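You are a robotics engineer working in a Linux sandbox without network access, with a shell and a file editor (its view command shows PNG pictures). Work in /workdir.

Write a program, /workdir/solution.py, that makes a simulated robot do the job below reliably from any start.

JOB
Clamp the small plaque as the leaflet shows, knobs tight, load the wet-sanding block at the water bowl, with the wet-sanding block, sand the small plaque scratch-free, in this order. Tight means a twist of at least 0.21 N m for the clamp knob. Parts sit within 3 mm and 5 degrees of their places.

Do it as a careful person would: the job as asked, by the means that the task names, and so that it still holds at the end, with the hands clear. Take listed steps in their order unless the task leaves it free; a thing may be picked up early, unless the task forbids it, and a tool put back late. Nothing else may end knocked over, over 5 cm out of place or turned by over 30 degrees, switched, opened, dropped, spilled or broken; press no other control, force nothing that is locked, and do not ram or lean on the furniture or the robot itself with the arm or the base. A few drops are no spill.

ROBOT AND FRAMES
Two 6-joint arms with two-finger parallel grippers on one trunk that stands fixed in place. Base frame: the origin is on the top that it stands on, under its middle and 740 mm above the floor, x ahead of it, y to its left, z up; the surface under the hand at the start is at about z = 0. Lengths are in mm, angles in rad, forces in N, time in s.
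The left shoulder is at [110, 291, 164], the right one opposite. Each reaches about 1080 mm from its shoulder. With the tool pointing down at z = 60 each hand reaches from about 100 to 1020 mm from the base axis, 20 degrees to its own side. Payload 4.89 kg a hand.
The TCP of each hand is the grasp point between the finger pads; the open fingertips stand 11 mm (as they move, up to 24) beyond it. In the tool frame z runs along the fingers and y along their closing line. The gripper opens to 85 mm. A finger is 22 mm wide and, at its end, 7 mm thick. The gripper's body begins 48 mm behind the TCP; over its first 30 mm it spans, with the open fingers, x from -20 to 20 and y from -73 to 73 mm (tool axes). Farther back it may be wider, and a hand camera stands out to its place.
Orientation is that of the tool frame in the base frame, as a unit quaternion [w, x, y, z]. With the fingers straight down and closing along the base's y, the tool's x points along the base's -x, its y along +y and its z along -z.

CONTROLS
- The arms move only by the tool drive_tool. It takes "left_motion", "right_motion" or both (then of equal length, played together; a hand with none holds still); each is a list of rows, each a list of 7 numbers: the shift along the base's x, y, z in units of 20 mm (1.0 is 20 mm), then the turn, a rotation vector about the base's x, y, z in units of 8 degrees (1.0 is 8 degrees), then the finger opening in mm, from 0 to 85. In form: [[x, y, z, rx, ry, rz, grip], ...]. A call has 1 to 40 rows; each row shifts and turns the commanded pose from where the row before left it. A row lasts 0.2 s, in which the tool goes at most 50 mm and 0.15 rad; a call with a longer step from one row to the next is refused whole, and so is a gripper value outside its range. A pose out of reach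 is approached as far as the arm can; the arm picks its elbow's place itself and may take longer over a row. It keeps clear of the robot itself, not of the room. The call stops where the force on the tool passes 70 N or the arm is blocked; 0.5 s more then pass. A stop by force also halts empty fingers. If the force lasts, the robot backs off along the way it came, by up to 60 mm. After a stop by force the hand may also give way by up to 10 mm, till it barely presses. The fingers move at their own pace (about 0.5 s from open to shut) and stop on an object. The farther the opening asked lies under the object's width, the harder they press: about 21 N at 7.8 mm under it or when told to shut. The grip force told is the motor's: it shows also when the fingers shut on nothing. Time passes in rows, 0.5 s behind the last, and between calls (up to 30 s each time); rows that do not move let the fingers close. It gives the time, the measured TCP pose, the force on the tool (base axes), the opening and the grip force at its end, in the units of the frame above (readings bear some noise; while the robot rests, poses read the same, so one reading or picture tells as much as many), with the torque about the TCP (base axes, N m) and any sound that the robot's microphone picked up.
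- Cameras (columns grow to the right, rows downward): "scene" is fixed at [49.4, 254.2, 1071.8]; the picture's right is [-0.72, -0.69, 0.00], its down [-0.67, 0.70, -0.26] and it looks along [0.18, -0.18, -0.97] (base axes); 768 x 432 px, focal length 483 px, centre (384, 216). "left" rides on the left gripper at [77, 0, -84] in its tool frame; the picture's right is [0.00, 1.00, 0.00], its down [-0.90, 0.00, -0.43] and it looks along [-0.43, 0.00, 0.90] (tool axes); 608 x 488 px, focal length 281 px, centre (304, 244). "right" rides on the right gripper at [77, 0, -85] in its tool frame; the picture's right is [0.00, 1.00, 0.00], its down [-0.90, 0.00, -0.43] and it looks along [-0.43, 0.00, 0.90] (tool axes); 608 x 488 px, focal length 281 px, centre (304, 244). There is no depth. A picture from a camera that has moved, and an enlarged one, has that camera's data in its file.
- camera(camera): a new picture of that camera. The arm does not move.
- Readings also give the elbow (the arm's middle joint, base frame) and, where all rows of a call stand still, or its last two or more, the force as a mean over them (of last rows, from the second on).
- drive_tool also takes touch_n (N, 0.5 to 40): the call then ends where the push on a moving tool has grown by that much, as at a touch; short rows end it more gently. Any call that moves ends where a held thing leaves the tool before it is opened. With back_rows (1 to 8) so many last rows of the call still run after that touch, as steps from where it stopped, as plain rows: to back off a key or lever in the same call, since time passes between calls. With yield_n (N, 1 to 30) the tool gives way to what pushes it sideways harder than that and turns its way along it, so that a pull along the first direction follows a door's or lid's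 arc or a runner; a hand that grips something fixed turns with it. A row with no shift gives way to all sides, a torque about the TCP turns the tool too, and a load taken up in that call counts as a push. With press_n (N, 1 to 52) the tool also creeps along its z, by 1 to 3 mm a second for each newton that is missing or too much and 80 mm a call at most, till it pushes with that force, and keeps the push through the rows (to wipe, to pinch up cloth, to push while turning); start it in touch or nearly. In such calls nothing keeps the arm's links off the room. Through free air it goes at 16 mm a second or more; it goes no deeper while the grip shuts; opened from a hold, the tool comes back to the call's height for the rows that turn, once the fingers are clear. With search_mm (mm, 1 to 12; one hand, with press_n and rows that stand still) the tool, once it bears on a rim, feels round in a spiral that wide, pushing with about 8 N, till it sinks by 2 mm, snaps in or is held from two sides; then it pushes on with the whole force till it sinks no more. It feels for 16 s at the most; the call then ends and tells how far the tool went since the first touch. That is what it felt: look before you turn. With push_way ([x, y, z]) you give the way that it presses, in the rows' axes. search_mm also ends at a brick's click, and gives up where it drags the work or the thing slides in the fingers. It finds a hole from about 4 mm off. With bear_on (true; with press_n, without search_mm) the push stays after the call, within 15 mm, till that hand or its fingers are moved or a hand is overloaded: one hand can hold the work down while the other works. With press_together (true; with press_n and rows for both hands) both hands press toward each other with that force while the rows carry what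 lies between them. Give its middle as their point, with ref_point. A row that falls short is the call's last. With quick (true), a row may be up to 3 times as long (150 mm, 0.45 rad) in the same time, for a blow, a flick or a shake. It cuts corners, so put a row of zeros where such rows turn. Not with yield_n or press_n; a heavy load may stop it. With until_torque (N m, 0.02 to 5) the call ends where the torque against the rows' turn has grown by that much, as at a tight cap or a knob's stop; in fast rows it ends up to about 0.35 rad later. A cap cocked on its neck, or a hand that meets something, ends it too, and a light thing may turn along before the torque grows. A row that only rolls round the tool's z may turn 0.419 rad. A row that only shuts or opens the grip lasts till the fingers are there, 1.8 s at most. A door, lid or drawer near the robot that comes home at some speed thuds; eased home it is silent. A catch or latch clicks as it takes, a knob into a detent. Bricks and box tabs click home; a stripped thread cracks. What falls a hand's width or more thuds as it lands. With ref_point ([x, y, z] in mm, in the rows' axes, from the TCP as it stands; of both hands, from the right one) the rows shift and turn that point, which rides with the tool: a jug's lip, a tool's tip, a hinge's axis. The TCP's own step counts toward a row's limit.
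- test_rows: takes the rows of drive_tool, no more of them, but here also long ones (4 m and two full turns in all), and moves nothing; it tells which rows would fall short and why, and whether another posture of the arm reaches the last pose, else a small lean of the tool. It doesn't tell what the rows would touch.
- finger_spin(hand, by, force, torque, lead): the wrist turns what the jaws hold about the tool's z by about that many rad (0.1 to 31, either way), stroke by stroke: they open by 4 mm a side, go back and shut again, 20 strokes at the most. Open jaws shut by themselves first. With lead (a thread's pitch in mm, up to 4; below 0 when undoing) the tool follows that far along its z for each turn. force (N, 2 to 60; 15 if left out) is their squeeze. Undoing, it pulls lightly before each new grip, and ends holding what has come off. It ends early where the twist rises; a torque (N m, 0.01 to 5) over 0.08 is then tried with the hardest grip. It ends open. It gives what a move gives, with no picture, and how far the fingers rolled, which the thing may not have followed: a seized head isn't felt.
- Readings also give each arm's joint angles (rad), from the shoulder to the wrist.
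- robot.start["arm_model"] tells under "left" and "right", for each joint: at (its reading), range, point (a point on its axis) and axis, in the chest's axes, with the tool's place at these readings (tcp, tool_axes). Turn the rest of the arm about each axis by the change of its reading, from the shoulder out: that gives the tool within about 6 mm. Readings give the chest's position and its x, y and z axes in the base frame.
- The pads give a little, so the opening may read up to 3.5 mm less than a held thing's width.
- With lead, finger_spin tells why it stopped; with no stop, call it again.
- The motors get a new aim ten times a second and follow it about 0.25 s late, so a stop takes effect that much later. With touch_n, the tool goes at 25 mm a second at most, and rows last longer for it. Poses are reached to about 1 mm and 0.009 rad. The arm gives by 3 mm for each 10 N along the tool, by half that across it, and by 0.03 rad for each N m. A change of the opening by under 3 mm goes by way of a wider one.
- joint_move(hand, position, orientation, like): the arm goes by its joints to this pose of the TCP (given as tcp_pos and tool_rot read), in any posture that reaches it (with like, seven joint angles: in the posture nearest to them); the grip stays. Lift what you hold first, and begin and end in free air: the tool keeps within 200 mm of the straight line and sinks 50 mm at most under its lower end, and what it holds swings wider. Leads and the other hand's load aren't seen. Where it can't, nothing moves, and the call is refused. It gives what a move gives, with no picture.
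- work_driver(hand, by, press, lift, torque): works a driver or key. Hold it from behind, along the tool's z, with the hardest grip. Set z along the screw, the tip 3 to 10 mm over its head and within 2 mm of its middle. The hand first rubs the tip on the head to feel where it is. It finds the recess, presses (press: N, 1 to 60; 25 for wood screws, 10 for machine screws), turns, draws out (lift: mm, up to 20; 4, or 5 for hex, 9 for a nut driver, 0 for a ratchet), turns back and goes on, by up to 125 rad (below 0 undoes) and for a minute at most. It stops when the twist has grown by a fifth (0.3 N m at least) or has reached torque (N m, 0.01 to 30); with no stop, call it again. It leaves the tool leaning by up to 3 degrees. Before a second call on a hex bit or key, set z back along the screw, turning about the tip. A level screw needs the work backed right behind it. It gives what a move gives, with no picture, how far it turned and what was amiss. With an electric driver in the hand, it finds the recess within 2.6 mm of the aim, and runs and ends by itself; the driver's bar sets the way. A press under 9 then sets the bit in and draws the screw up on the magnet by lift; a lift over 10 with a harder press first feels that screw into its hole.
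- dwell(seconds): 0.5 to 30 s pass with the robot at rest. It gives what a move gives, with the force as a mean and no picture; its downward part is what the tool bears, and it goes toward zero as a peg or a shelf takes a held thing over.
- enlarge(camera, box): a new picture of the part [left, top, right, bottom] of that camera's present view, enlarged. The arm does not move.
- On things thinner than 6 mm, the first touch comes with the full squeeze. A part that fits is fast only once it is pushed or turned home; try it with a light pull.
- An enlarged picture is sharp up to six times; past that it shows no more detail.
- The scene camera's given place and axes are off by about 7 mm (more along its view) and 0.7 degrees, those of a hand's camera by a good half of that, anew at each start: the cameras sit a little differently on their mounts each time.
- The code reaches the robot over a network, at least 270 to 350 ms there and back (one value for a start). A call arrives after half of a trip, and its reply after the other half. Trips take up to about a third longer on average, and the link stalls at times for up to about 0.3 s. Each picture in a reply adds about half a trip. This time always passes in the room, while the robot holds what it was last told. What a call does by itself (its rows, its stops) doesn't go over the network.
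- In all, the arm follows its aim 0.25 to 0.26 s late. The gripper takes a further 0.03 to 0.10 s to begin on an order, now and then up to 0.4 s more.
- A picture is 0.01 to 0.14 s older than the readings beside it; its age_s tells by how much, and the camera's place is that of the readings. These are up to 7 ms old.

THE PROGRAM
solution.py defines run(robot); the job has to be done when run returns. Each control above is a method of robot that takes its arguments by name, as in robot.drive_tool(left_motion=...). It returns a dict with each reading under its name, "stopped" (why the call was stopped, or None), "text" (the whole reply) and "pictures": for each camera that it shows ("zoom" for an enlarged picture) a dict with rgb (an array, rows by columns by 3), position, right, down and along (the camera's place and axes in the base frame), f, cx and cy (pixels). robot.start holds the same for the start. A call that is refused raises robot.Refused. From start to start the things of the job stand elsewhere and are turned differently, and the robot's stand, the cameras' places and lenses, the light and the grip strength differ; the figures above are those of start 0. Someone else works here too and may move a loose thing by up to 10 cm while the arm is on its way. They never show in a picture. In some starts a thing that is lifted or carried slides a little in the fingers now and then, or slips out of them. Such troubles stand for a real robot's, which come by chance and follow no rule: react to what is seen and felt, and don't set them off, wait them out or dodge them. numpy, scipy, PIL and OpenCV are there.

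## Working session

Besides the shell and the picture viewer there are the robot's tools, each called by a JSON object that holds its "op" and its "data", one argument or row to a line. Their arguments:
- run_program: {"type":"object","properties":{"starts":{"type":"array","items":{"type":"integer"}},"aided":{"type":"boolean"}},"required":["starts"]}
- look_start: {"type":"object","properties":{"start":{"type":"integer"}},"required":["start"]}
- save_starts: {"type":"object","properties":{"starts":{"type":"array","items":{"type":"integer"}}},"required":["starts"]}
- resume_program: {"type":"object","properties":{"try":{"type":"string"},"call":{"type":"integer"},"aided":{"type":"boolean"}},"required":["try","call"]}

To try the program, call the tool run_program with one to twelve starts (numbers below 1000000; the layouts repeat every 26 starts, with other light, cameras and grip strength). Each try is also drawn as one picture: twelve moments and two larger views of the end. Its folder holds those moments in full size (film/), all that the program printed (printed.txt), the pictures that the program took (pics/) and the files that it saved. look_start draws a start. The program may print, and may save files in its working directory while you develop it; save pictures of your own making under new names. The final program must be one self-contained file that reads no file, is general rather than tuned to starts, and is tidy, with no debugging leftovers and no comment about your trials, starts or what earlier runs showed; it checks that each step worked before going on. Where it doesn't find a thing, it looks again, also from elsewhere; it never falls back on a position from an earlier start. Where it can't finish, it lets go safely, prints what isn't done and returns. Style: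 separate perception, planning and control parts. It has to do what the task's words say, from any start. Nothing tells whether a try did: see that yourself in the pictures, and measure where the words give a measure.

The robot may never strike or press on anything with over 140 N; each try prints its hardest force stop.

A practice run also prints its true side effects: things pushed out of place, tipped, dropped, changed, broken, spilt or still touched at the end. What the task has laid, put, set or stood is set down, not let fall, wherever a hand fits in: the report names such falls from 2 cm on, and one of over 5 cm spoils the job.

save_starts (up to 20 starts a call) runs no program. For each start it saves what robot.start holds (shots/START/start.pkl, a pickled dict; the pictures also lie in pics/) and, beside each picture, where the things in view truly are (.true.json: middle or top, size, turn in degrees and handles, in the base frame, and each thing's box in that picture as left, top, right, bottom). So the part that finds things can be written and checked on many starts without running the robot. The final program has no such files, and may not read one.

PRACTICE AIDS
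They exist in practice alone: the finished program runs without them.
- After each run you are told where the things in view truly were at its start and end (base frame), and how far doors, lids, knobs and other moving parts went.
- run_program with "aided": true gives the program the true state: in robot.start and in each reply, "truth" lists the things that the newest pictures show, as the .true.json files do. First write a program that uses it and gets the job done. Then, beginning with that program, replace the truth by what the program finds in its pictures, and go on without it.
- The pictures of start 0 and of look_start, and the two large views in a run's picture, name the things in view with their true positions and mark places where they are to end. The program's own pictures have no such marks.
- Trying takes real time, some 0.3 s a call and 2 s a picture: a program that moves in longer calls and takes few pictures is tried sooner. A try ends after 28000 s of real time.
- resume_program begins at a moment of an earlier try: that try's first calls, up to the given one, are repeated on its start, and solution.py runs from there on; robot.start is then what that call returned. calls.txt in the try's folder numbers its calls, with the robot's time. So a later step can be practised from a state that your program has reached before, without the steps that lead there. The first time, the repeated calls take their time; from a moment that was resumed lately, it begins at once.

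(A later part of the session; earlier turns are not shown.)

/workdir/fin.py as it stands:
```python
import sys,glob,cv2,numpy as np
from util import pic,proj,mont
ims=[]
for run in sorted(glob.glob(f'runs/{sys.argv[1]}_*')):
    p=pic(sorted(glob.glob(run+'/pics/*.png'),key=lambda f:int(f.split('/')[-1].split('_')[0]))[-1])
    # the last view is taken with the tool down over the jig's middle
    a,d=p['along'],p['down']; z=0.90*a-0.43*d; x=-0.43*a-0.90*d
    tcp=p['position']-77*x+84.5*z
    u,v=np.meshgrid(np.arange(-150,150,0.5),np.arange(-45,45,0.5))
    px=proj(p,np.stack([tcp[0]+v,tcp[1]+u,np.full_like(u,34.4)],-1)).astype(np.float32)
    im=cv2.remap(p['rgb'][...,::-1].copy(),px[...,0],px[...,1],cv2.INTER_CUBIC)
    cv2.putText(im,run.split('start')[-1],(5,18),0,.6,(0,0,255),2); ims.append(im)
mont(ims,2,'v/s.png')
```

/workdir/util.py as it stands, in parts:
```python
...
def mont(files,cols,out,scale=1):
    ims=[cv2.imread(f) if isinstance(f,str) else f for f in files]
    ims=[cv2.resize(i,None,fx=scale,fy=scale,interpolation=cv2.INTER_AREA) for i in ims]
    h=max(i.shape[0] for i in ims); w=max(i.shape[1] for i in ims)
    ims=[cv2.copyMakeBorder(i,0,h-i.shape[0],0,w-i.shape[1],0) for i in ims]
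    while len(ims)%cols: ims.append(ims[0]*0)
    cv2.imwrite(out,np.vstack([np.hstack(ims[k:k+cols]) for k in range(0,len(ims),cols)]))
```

{"op": "run_program", "data": {
  "starts": [125,126,127,128,129,130,131,132,133,353]
}}

```text
start 125: the program ran to its end; ended at 764 s after 267 calls; force stops 0; side effects: none; picture: runs/049_start125/film.png
truly, at the start (base frame, mm): small plaque middle [114.0, 191.0, 9.0], turned 129.0 degrees; jig jaw middle [325.0, -138.0, 6.0], turned -108.0 degrees; jig jaw middle [115.0, -29.0, 6.0], turned -57.0 degrees; clamp knob middle [406.0, -73.0, 10.0], turned -58.0 degrees; clamp knob middle [401.0, -200.0, 10.0], turned 38.0 degrees; wet-sanding block middle [259.0, 326.0, 21.0], turned -23.0 degrees; water bowl middle [333.0, 477.0, 22.0], turned -42.0 degrees; sanding leaflet middle [604.0, 122.0, 133.0], turned -95.0 degrees; orange t-shirt middle [354.0, -317.0, 31.0]
truly, at the end (base frame, mm): small plaque middle [295.0, 105.0, 25.0], turned 90.0 degrees; jig jaw middle [295.0, 8.0, 22.0], turned -90.0 degrees; jig jaw middle [295.0, 202.0, 22.0], turned 91.0 degrees; clamp knob middle [295.0, 229.0, 38.0], turned -82.0 degrees; clamp knob middle [295.0, -19.0, 38.0], turned 16.0 degrees; wet-sanding block middle [261.0, 326.0, 21.0], turned -23.0 degrees; water bowl middle [333.0, 477.0, 22.0], turned -42.0 degrees; sanding leaflet middle [604.0, 122.0, 133.0], turned -95.0 degrees; orange t-shirt middle [354.0, -317.0, 31.0]

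start 126: the program ran to its end; ended at 798 s after 279 calls; force stops 0; side effects: none; picture: runs/049_start126/film.png
truly, at the start (base frame, mm): small plaque middle [150.0, 279.0, 9.0], turned 32.0 degrees; jig jaw middle [167.0, 55.0, 6.0], turned -139.0 degrees; jig jaw middle [323.0, -145.0, 6.0], turned -70.0 degrees; clamp knob middle [493.0, -82.0, 10.0], turned -176.0 degrees; clamp knob middle [448.0, -185.0, 10.0], turned -72.0 degrees; wet-sanding block middle [400.0, 284.0, 21.0], turned -66.0 degrees; water bowl middle [338.0, 419.0, 22.0], turned 79.0 degrees; sanding leaflet middle [595.0, 184.0, 133.0], turned -87.0 degrees; orange t-shirt middle [353.0, -317.0, 31.0]
truly, at the end (base frame, mm): small plaque middle [296.0, 105.0, 25.0], turned 90.0 degrees; jig jaw middle [295.0, 202.0, 22.0], turned 90.0 degrees; jig jaw middle [294.0, 8.0, 22.0], turned -90.0 degrees; clamp knob middle [295.0, -19.0, 38.0], turned 149.0 degrees; clamp knob middle [295.0, 229.0, 38.0], turned -104.0 degrees; wet-sanding block middle [401.0, 281.0, 21.0], turned -67.0 degrees; water bowl middle [338.0, 419.0, 22.0], turned 79.0 degrees; sanding leaflet middle [595.0, 184.0, 133.0], turned -87.0 degrees; orange t-shirt middle [353.0, -317.0, 31.0]

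start 127: the program ran to its end; ended at 771 s after 259 calls; force stops 0; side effects: none; picture: runs/049_start127/film.png
truly, at the start (base frame, mm): small plaque middle [194.0, 293.0, 9.0], turned 17.0 degrees; jig jaw middle [102.0, -41.0, 6.0], turned -80.0 degrees; jig jaw middle [227.0, -114.0, 6.0], turned -59.0 degrees; clamp knob middle [412.0, 101.0, 10.0], turned 2.0 degrees; clamp knob middle [453.0, -179.0, 10.0], turned 163.0 degrees; wet-sanding block middle [409.0, 210.0, 21.0], turned -100.0 degrees; water bowl middle [297.0, 447.0, 22.0], turned -17.0 degrees; sanding leaflet middle [594.0, 109.0, 133.0], turned -93.0 degrees
truly, at the end (base frame, mm): small plaque middle [295.0, 105.0, 25.0], turned 90.0 degrees; jig jaw middle [295.0, 8.0, 22.0], turned -90.0 degrees; jig jaw middle [296.0, 202.0, 22.0], turned 90.0 degrees; clamp knob middle [295.0, 229.0, 38.0], turned -17.0 degrees; clamp knob middle [295.0, -19.0, 38.0], turned 140.0 degrees; wet-sanding block middle [408.0, 209.0, 21.0], turned -99.0 degrees; water bowl middle [297.0, 447.0, 22.0], turned -17.0 degrees; sanding leaflet middle [594.0, 109.0, 133.0], turned -93.0 degrees; orange t-shirt middle [353.0, -317.0, 31.0]

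start 128: the program ran to its end; ended at 832 s after 288 calls; force stops 0; side effects: none; picture: runs/049_start128/film.png
truly, at the start (base frame, mm): small plaque middle [317.0, 605.0, 9.0], turned 167.0 degrees; jig jaw middle [125.0, 218.0, 6.0], turned -138.0 degrees; jig jaw middle [333.0, 142.0, 6.0], turned 6.0 degrees; clamp knob middle [383.0, 319.0, 10.0], turned 172.0 degrees; clamp knob middle [464.0, 357.0, 10.0], turned -64.0 degrees; wet-sanding block middle [473.0, 680.0, 21.0], turned -134.0 degrees; water bowl middle [86.0, 736.0, 22.0], turned 35.0 degrees; orange t-shirt middle [353.0, -17.0, 31.0]; sanding leaflet middle [622.0, 405.0, 133.0], turned -92.0 degrees
truly, at the end (base frame, mm): small plaque middle [295.0, 406.0, 25.0], turned 90.0 degrees; jig jaw middle [295.0, 308.0, 22.0], turned -90.0 degrees; jig jaw middle [295.0, 502.0, 22.0], turned 90.0 degrees; clamp knob middle [295.0, 529.0, 38.0], turned 139.0 degrees; clamp knob middle [295.0, 281.0, 38.0], turned -85.0 degrees; wet-sanding block middle [473.0, 680.0, 21.0], turned -135.0 degrees; water bowl middle [86.0, 736.0, 22.0], turned 35.0 degrees; sanding leaflet middle [622.0, 405.0, 133.0], turned -92.0 degrees; orange t-shirt middle [353.0, -17.0, 31.0]

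start 129: the program ran to its end; ended at 825 s after 274 calls; force stops 0; side effects: none; picture: runs/049_start129/film.png
truly, at the start (base frame, mm): small plaque middle [318.0, 568.0, 9.0], turned -175.0 degrees; jig jaw middle [132.0, 2.0, 6.0], turned 14.0 degrees; jig jaw middle [154.0, 267.0, 6.0], turned -68.0 degrees; clamp knob middle [437.0, 128.0, 10.0], turned -126.0 degrees; clamp knob middle [346.0, 76.0, 10.0], turned 50.0 degrees; wet-sanding block middle [393.0, 464.0, 21.0], turned -66.0 degrees; water bowl middle [128.0, 614.0, 22.0], turned 7.0 degrees; sanding leaflet middle [586.0, 274.0, 133.0], turned -91.0 degrees; orange t-shirt middle [353.0, -117.0, 31.0]
truly, at the end (base frame, mm): small plaque middle [295.0, 305.0, 25.0], turned 90.0 degrees; jig jaw middle [296.0, 208.0, 22.0], turned -89.0 degrees; jig jaw middle [296.0, 402.0, 22.0], turned 90.0 degrees; clamp knob middle [295.0, 181.0, 38.0], turned -151.0 degrees; clamp knob middle [295.0, 429.0, 38.0], turned 29.0 degrees; wet-sanding block middle [393.0, 463.0, 21.0], turned -65.0 degrees; water bowl middle [128.0, 614.0, 22.0], turned 7.0 degrees; sanding leaflet middle [586.0, 274.0, 133.0], turned -91.0 degrees

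start 130: the program ran to its end; ended at 790 s after 263 calls; force stops 0; side effects: none; picture: runs/049_start130/film.png
truly, at the start (base frame, mm): small plaque middle [282.0, 331.0, 9.0], turned 44.0 degrees; jig jaw middle [185.0, -153.0, 6.0], turned 68.0 degrees; jig jaw middle [120.0, 96.0, 6.0], turned 0.0 degrees; clamp knob middle [281.0, -119.0, 10.0], turned 140.0 degrees; clamp knob middle [378.0, -134.0, 10.0], turned 137.0 degrees; wet-sanding block middle [406.0, 215.0, 21.0], turned 159.0 degrees; water bowl middle [343.0, 492.0, 22.0], turned -76.0 degrees; sanding leaflet middle [564.0, 157.0, 133.0], turned -91.0 degrees
truly, at the end (base frame, mm): small plaque middle [295.0, 105.0, 25.0], turned 91.0 degrees; jig jaw middle [295.0, 8.0, 22.0], turned -90.0 degrees; jig jaw middle [294.0, 202.0, 22.0], turned 90.0 degrees; clamp knob middle [295.0, 229.0, 38.0], turned 106.0 degrees; clamp knob middle [295.0, -19.0, 38.0], turned 120.0 degrees; wet-sanding block middle [406.0, 215.0, 21.0], turned 159.0 degrees; sanding leaflet middle [564.0, 157.0, 133.0], turned -91.0 degrees; orange t-shirt middle [353.0, -317.0, 31.0]

start 131: the program ran to its end; ended at 842 s after 308 calls; force stops 0; side effects: none; picture: runs/049_start131/film.png
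truly, at the start (base frame, mm): small plaque middle [282.0, 322.0, 9.0], turned 177.0 degrees; jig jaw middle [143.0, -35.0, 6.0], turned -47.0 degrees; jig jaw middle [245.0, -113.0, 6.0], turned -98.0 degrees; clamp knob middle [410.0, 110.0, 10.0], turned -168.0 degrees; clamp knob middle [310.0, -119.0, 10.0], turned 1.0 degrees; wet-sanding block middle [408.0, 307.0, 21.0], turned 93.0 degrees; water bowl middle [275.0, 489.0, 22.0], turned -150.0 degrees; sanding leaflet middle [567.0, 117.0, 133.0], turned -97.0 degrees
truly, at the end (base frame, mm): small plaque middle [295.0, 104.0, 25.0], turned 90.0 degrees; jig jaw middle [295.0, 202.0, 22.0], turned 90.0 degrees; jig jaw middle [295.0, 8.0, 22.0], turned -90.0 degrees; clamp knob middle [295.0, 229.0, 38.0], turned -169.0 degrees; clamp knob middle [295.0, -19.0, 38.0], turned -28.0 degrees; wet-sanding block middle [409.0, 307.0, 21.0], turned 93.0 degrees; water bowl middle [275.0, 489.0, 22.0], turned -150.0 degrees; sanding leaflet middle [567.0, 117.0, 133.0], turned -97.0 degrees; orange t-shirt middle [353.0, -317.0, 31.0]
Setback (tighten the first knob): the clamp knob is no longer where it was.

start 132: the program ran to its end; ended at 784 s after 269 calls; force stops 0; side effects: none; picture: runs/049_start132/film.png
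truly, at the start (base frame, mm): small plaque middle [105.0, 203.0, 9.0], turned 107.0 degrees; jig jaw middle [64.0, -122.0, 6.0], turned -179.0 degrees; jig jaw middle [256.0, -113.0, 6.0], turned -32.0 degrees; clamp knob middle [436.0, -57.0, 10.0], turned -108.0 degrees; clamp knob middle [357.0, -138.0, 10.0], turned -31.0 degrees; wet-sanding block middle [420.0, 205.0, 21.0], turned -175.0 degrees; water bowl middle [361.0, 399.0, 22.0], turned -77.0 degrees; sanding leaflet middle [576.0, 101.0, 133.0], turned -90.0 degrees; orange t-shirt middle [353.0, -317.0, 31.0]
truly, at the end (base frame, mm): small plaque middle [296.0, 105.0, 25.0], turned 90.0 degrees; jig jaw middle [296.0, 8.0, 22.0], turned -90.0 degrees; jig jaw middle [295.0, 202.0, 22.0], turned 91.0 degrees; clamp knob middle [295.0, 229.0, 38.0], turned -133.0 degrees; clamp knob middle [295.0, -19.0, 38.0], turned -49.0 degrees; wet-sanding block middle [421.0, 206.0, 21.0], turned -175.0 degrees; water bowl middle [361.0, 399.0, 22.0], turned -77.0 degrees; sanding leaflet middle [576.0, 101.0, 133.0], turned -90.0 degrees; orange t-shirt middle [353.0, -317.0, 31.0]

start 133: the program ran to its end; ended at 885 s after 340 calls; force stops 0; side effects: none; picture: runs/049_start133/film.png
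truly, at the start (base frame, mm): small plaque middle [370.0, 310.0, 9.0], turned 1.0 degrees; jig jaw middle [129.0, -10.0, 6.0], turned 173.0 degrees; jig jaw middle [214.0, -217.0, 6.0], turned 89.0 degrees; clamp knob middle [410.0, 22.0, 10.0], turned 139.0 degrees; clamp knob middle [416.0, -74.0, 10.0], turned -124.0 degrees; wet-sanding block middle [429.0, 133.0, 21.0], turned -161.0 degrees; water bowl middle [352.0, 446.0, 22.0], turned 80.0 degrees; sanding leaflet middle [598.0, 193.0, 133.0], turned -86.0 degrees
truly, at the end (base frame, mm): small plaque middle [297.0, 105.0, 25.0], turned 90.0 degrees; jig jaw middle [296.0, 202.0, 22.0], turned 90.0 degrees; jig jaw middle [295.0, 8.0, 22.0], turned -90.0 degrees; clamp knob middle [295.0, 229.0, 38.0], turned 105.0 degrees; clamp knob middle [295.0, -19.0, 38.0], turned -148.0 degrees; wet-sanding block middle [428.0, 133.0, 21.0], turned -161.0 degrees; sanding leaflet middle [598.0, 193.0, 133.0], turned -86.0 degrees; orange t-shirt middle [353.0, -317.0, 31.0]
Setback (tighten the first knob): the clamp knob slipped out of the fingers.
Setback (wet the block and sand the plaque): the sanding block slipped out of the fingers.

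start 353: the program ran to its end; ended at 1110 s after 453 calls; force stops 0; side effects: none; picture: runs/049_start353/film.png
truly, at the start (base frame, mm): small plaque middle [36.0, 285.0, 9.0], turned -178.0 degrees; jig jaw middle [71.0, -121.0, 6.0], turned -152.0 degrees; jig jaw middle [60.0, 116.0, 6.0], turned -150.0 degrees; clamp knob middle [340.0, -111.0, 10.0], turned 65.0 degrees; clamp knob middle [289.0, -173.0, 10.0], turned -41.0 degrees; wet-sanding block middle [302.0, 199.0, 21.0], turned 20.0 degrees; water bowl middle [312.0, 461.0, 22.0], turned 54.0 degrees; sanding leaflet middle [507.0, 33.0, 133.0], turned -89.0 degrees
truly, at the end (base frame, mm): small plaque middle [195.0, 105.0, 25.0], turned 90.0 degrees; jig jaw middle [195.0, 202.0, 22.0], turned 90.0 degrees; jig jaw middle [195.0, 8.0, 22.0], turned -90.0 degrees; clamp knob middle [195.0, 229.0, 38.0], turned 33.0 degrees; clamp knob middle [195.0, -19.0, 38.0], turned -67.0 degrees; wet-sanding block middle [301.0, 199.0, 21.0], turned 19.0 degrees; water bowl middle [312.0, 461.0, 22.0], turned 54.0 degrees; sanding leaflet middle [507.0, 33.0, 133.0], turned -89.0 degrees; orange t-shirt middle [253.0, -317.0, 31.0]
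Setback (fit the first jaw): the right arm finds no clear way.
Setback (fit the second jaw): the jig jaw is no longer where it was.
Setback (wet the block and sand the plaque): the sanding block slipped out of the fingers.
```

```bash
cd /workdir && R=$(ls runs | grep start353 | tail -1 | cut -d_ -f1) && python fin.py $R && cp v/s.png v/fin_$R.png && python - <<'E'
import glob,cv2
from util import mont
ims=[]
for f in sorted(glob.glob('runs/048_*/film.png')):
    im=cv2.resize(cv2.imread(f)[700:840,770:1150],None,fx=1.3,fy=1.3,interpolation=cv2.INTER_CUBIC)
    cv2.putText(im,f.split('start')[1][:3],(5,18),0,.6,(0,0,255),2); ims.append(im)
mont(ims,3,'v/fin_048.png')
E
echo $R; cmp solution.py final_047.py
```

```text
049
```

View /workdir/v/s.png

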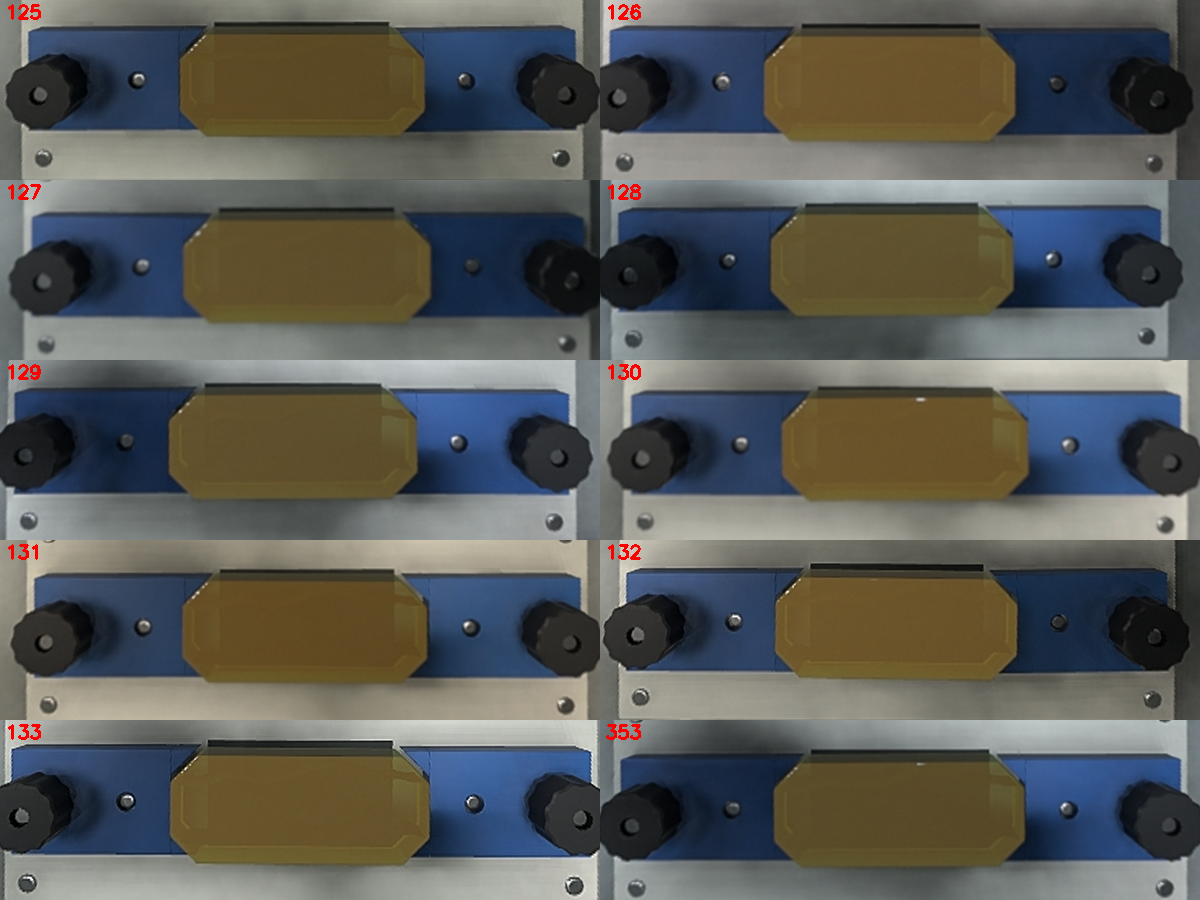

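View /workdir/v/fin_048.png

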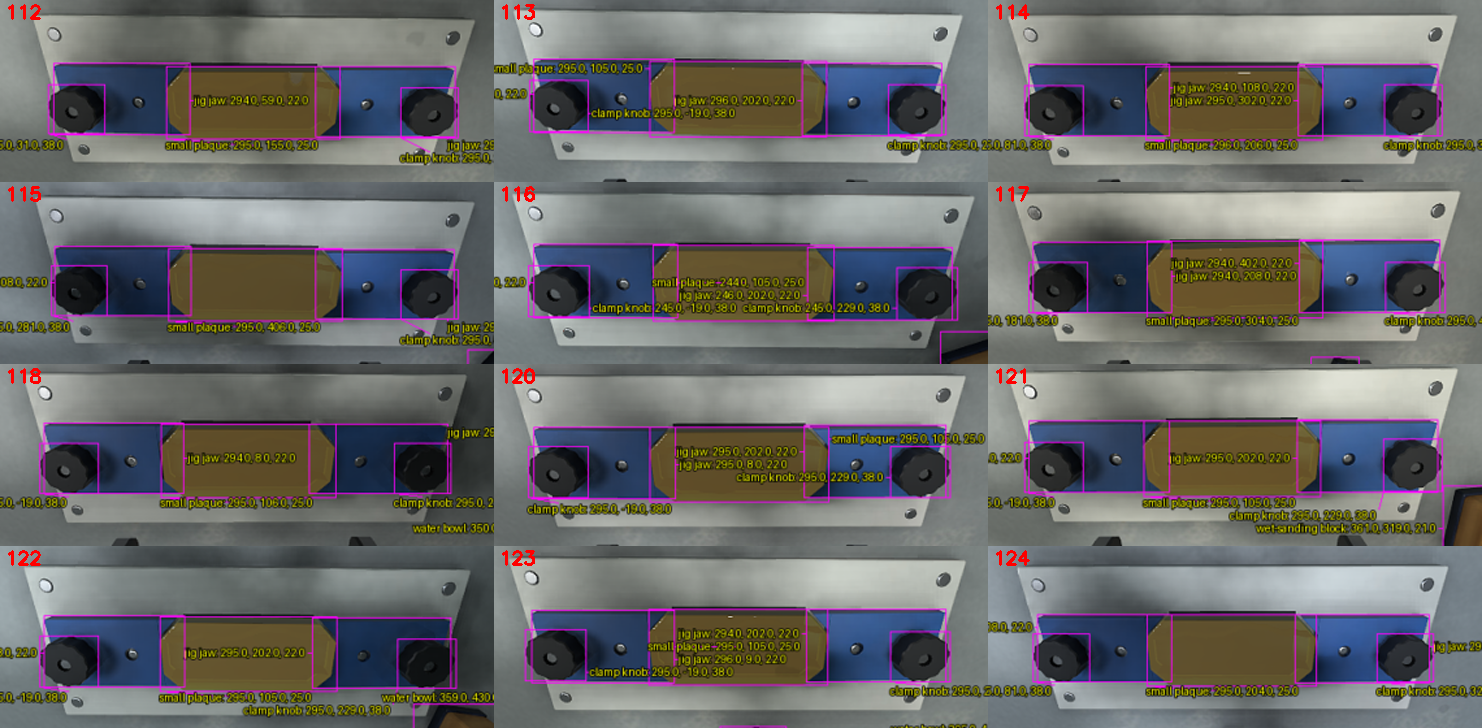

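```bash
cd /workdir && python -c "
import cv2
im=cv2.imread('runs/048_start112/film.png')[700:830,880:1120]
cv2.imwrite('v/a.png',cv2.resize(im,None,fx=5,fy=5,interpolation=cv2.INTER_CUBIC))"; tail -n 9 runs/048_start112/calls.txt; cat runs/04[789]_*/printed.txt | sed 's/.*): //' | sort | uniq -c; for p in slipped "no longer" "make way\|clear way\|get to its"; do echo "$p: $(grep -l "$p" runs/04[789]_*/printed.txt | wc -l) tries"; done
```

```text
254 765.0 s drive_tool
255 767.3 s drive_tool
256 767.6 s test_rows
257 770.9 s drive_tool
258 772.0 s drive_tool
259 772.3 s camera
260 772.9 s test_rows
261 778.7 s drive_tool
262 779.0 s camera
      5 the clamp knob is no longer where it was.
      1 the clamp knob slipped out of the fingers.
      3 the jig jaw is no longer where it was.
      6 the jig jaw slipped out of the fingers.
      1 the left arm cannot make way.
      1 the plaque is no longer where it was.
      2 the plaque slipped out of the fingers.
      1 the right arm finds no clear way.
      1 the right hand does not get to its place.
      1 the sanding block is no longer where it was.
      2 the sanding block slipped out of the fingers.
      1 the water bowl is no longer where it was.
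slipped: 7 tries
no longer: 11 tries
make way\|clear way\|get to its: 3 tries
```

View /workdir/v/a.png

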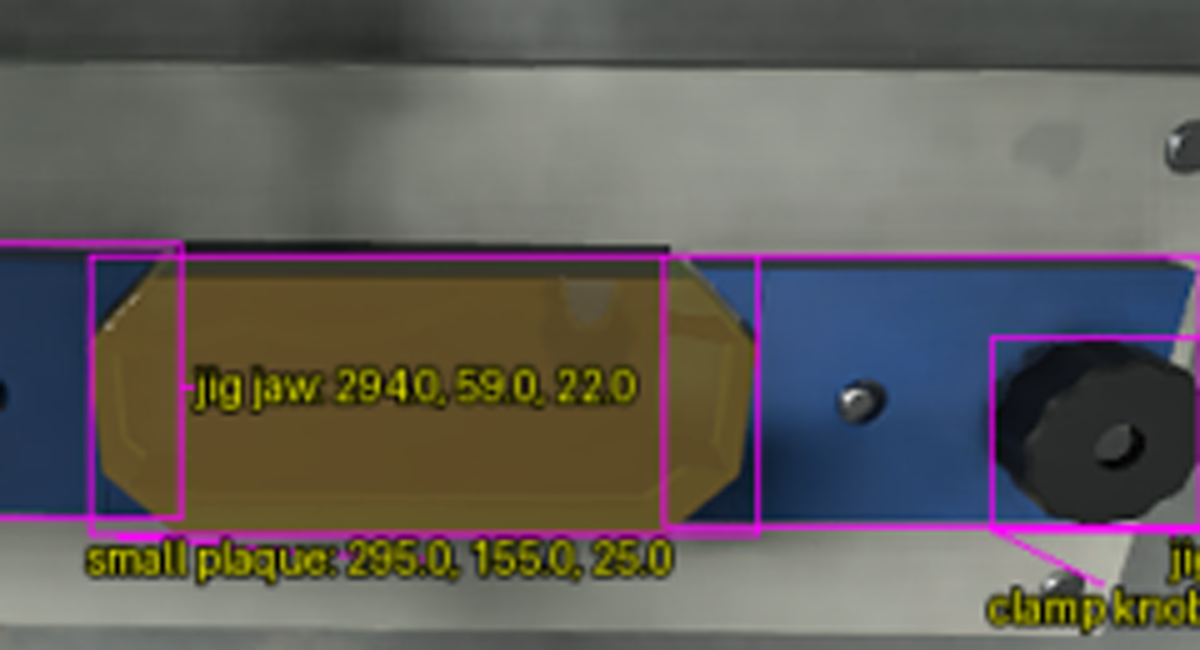

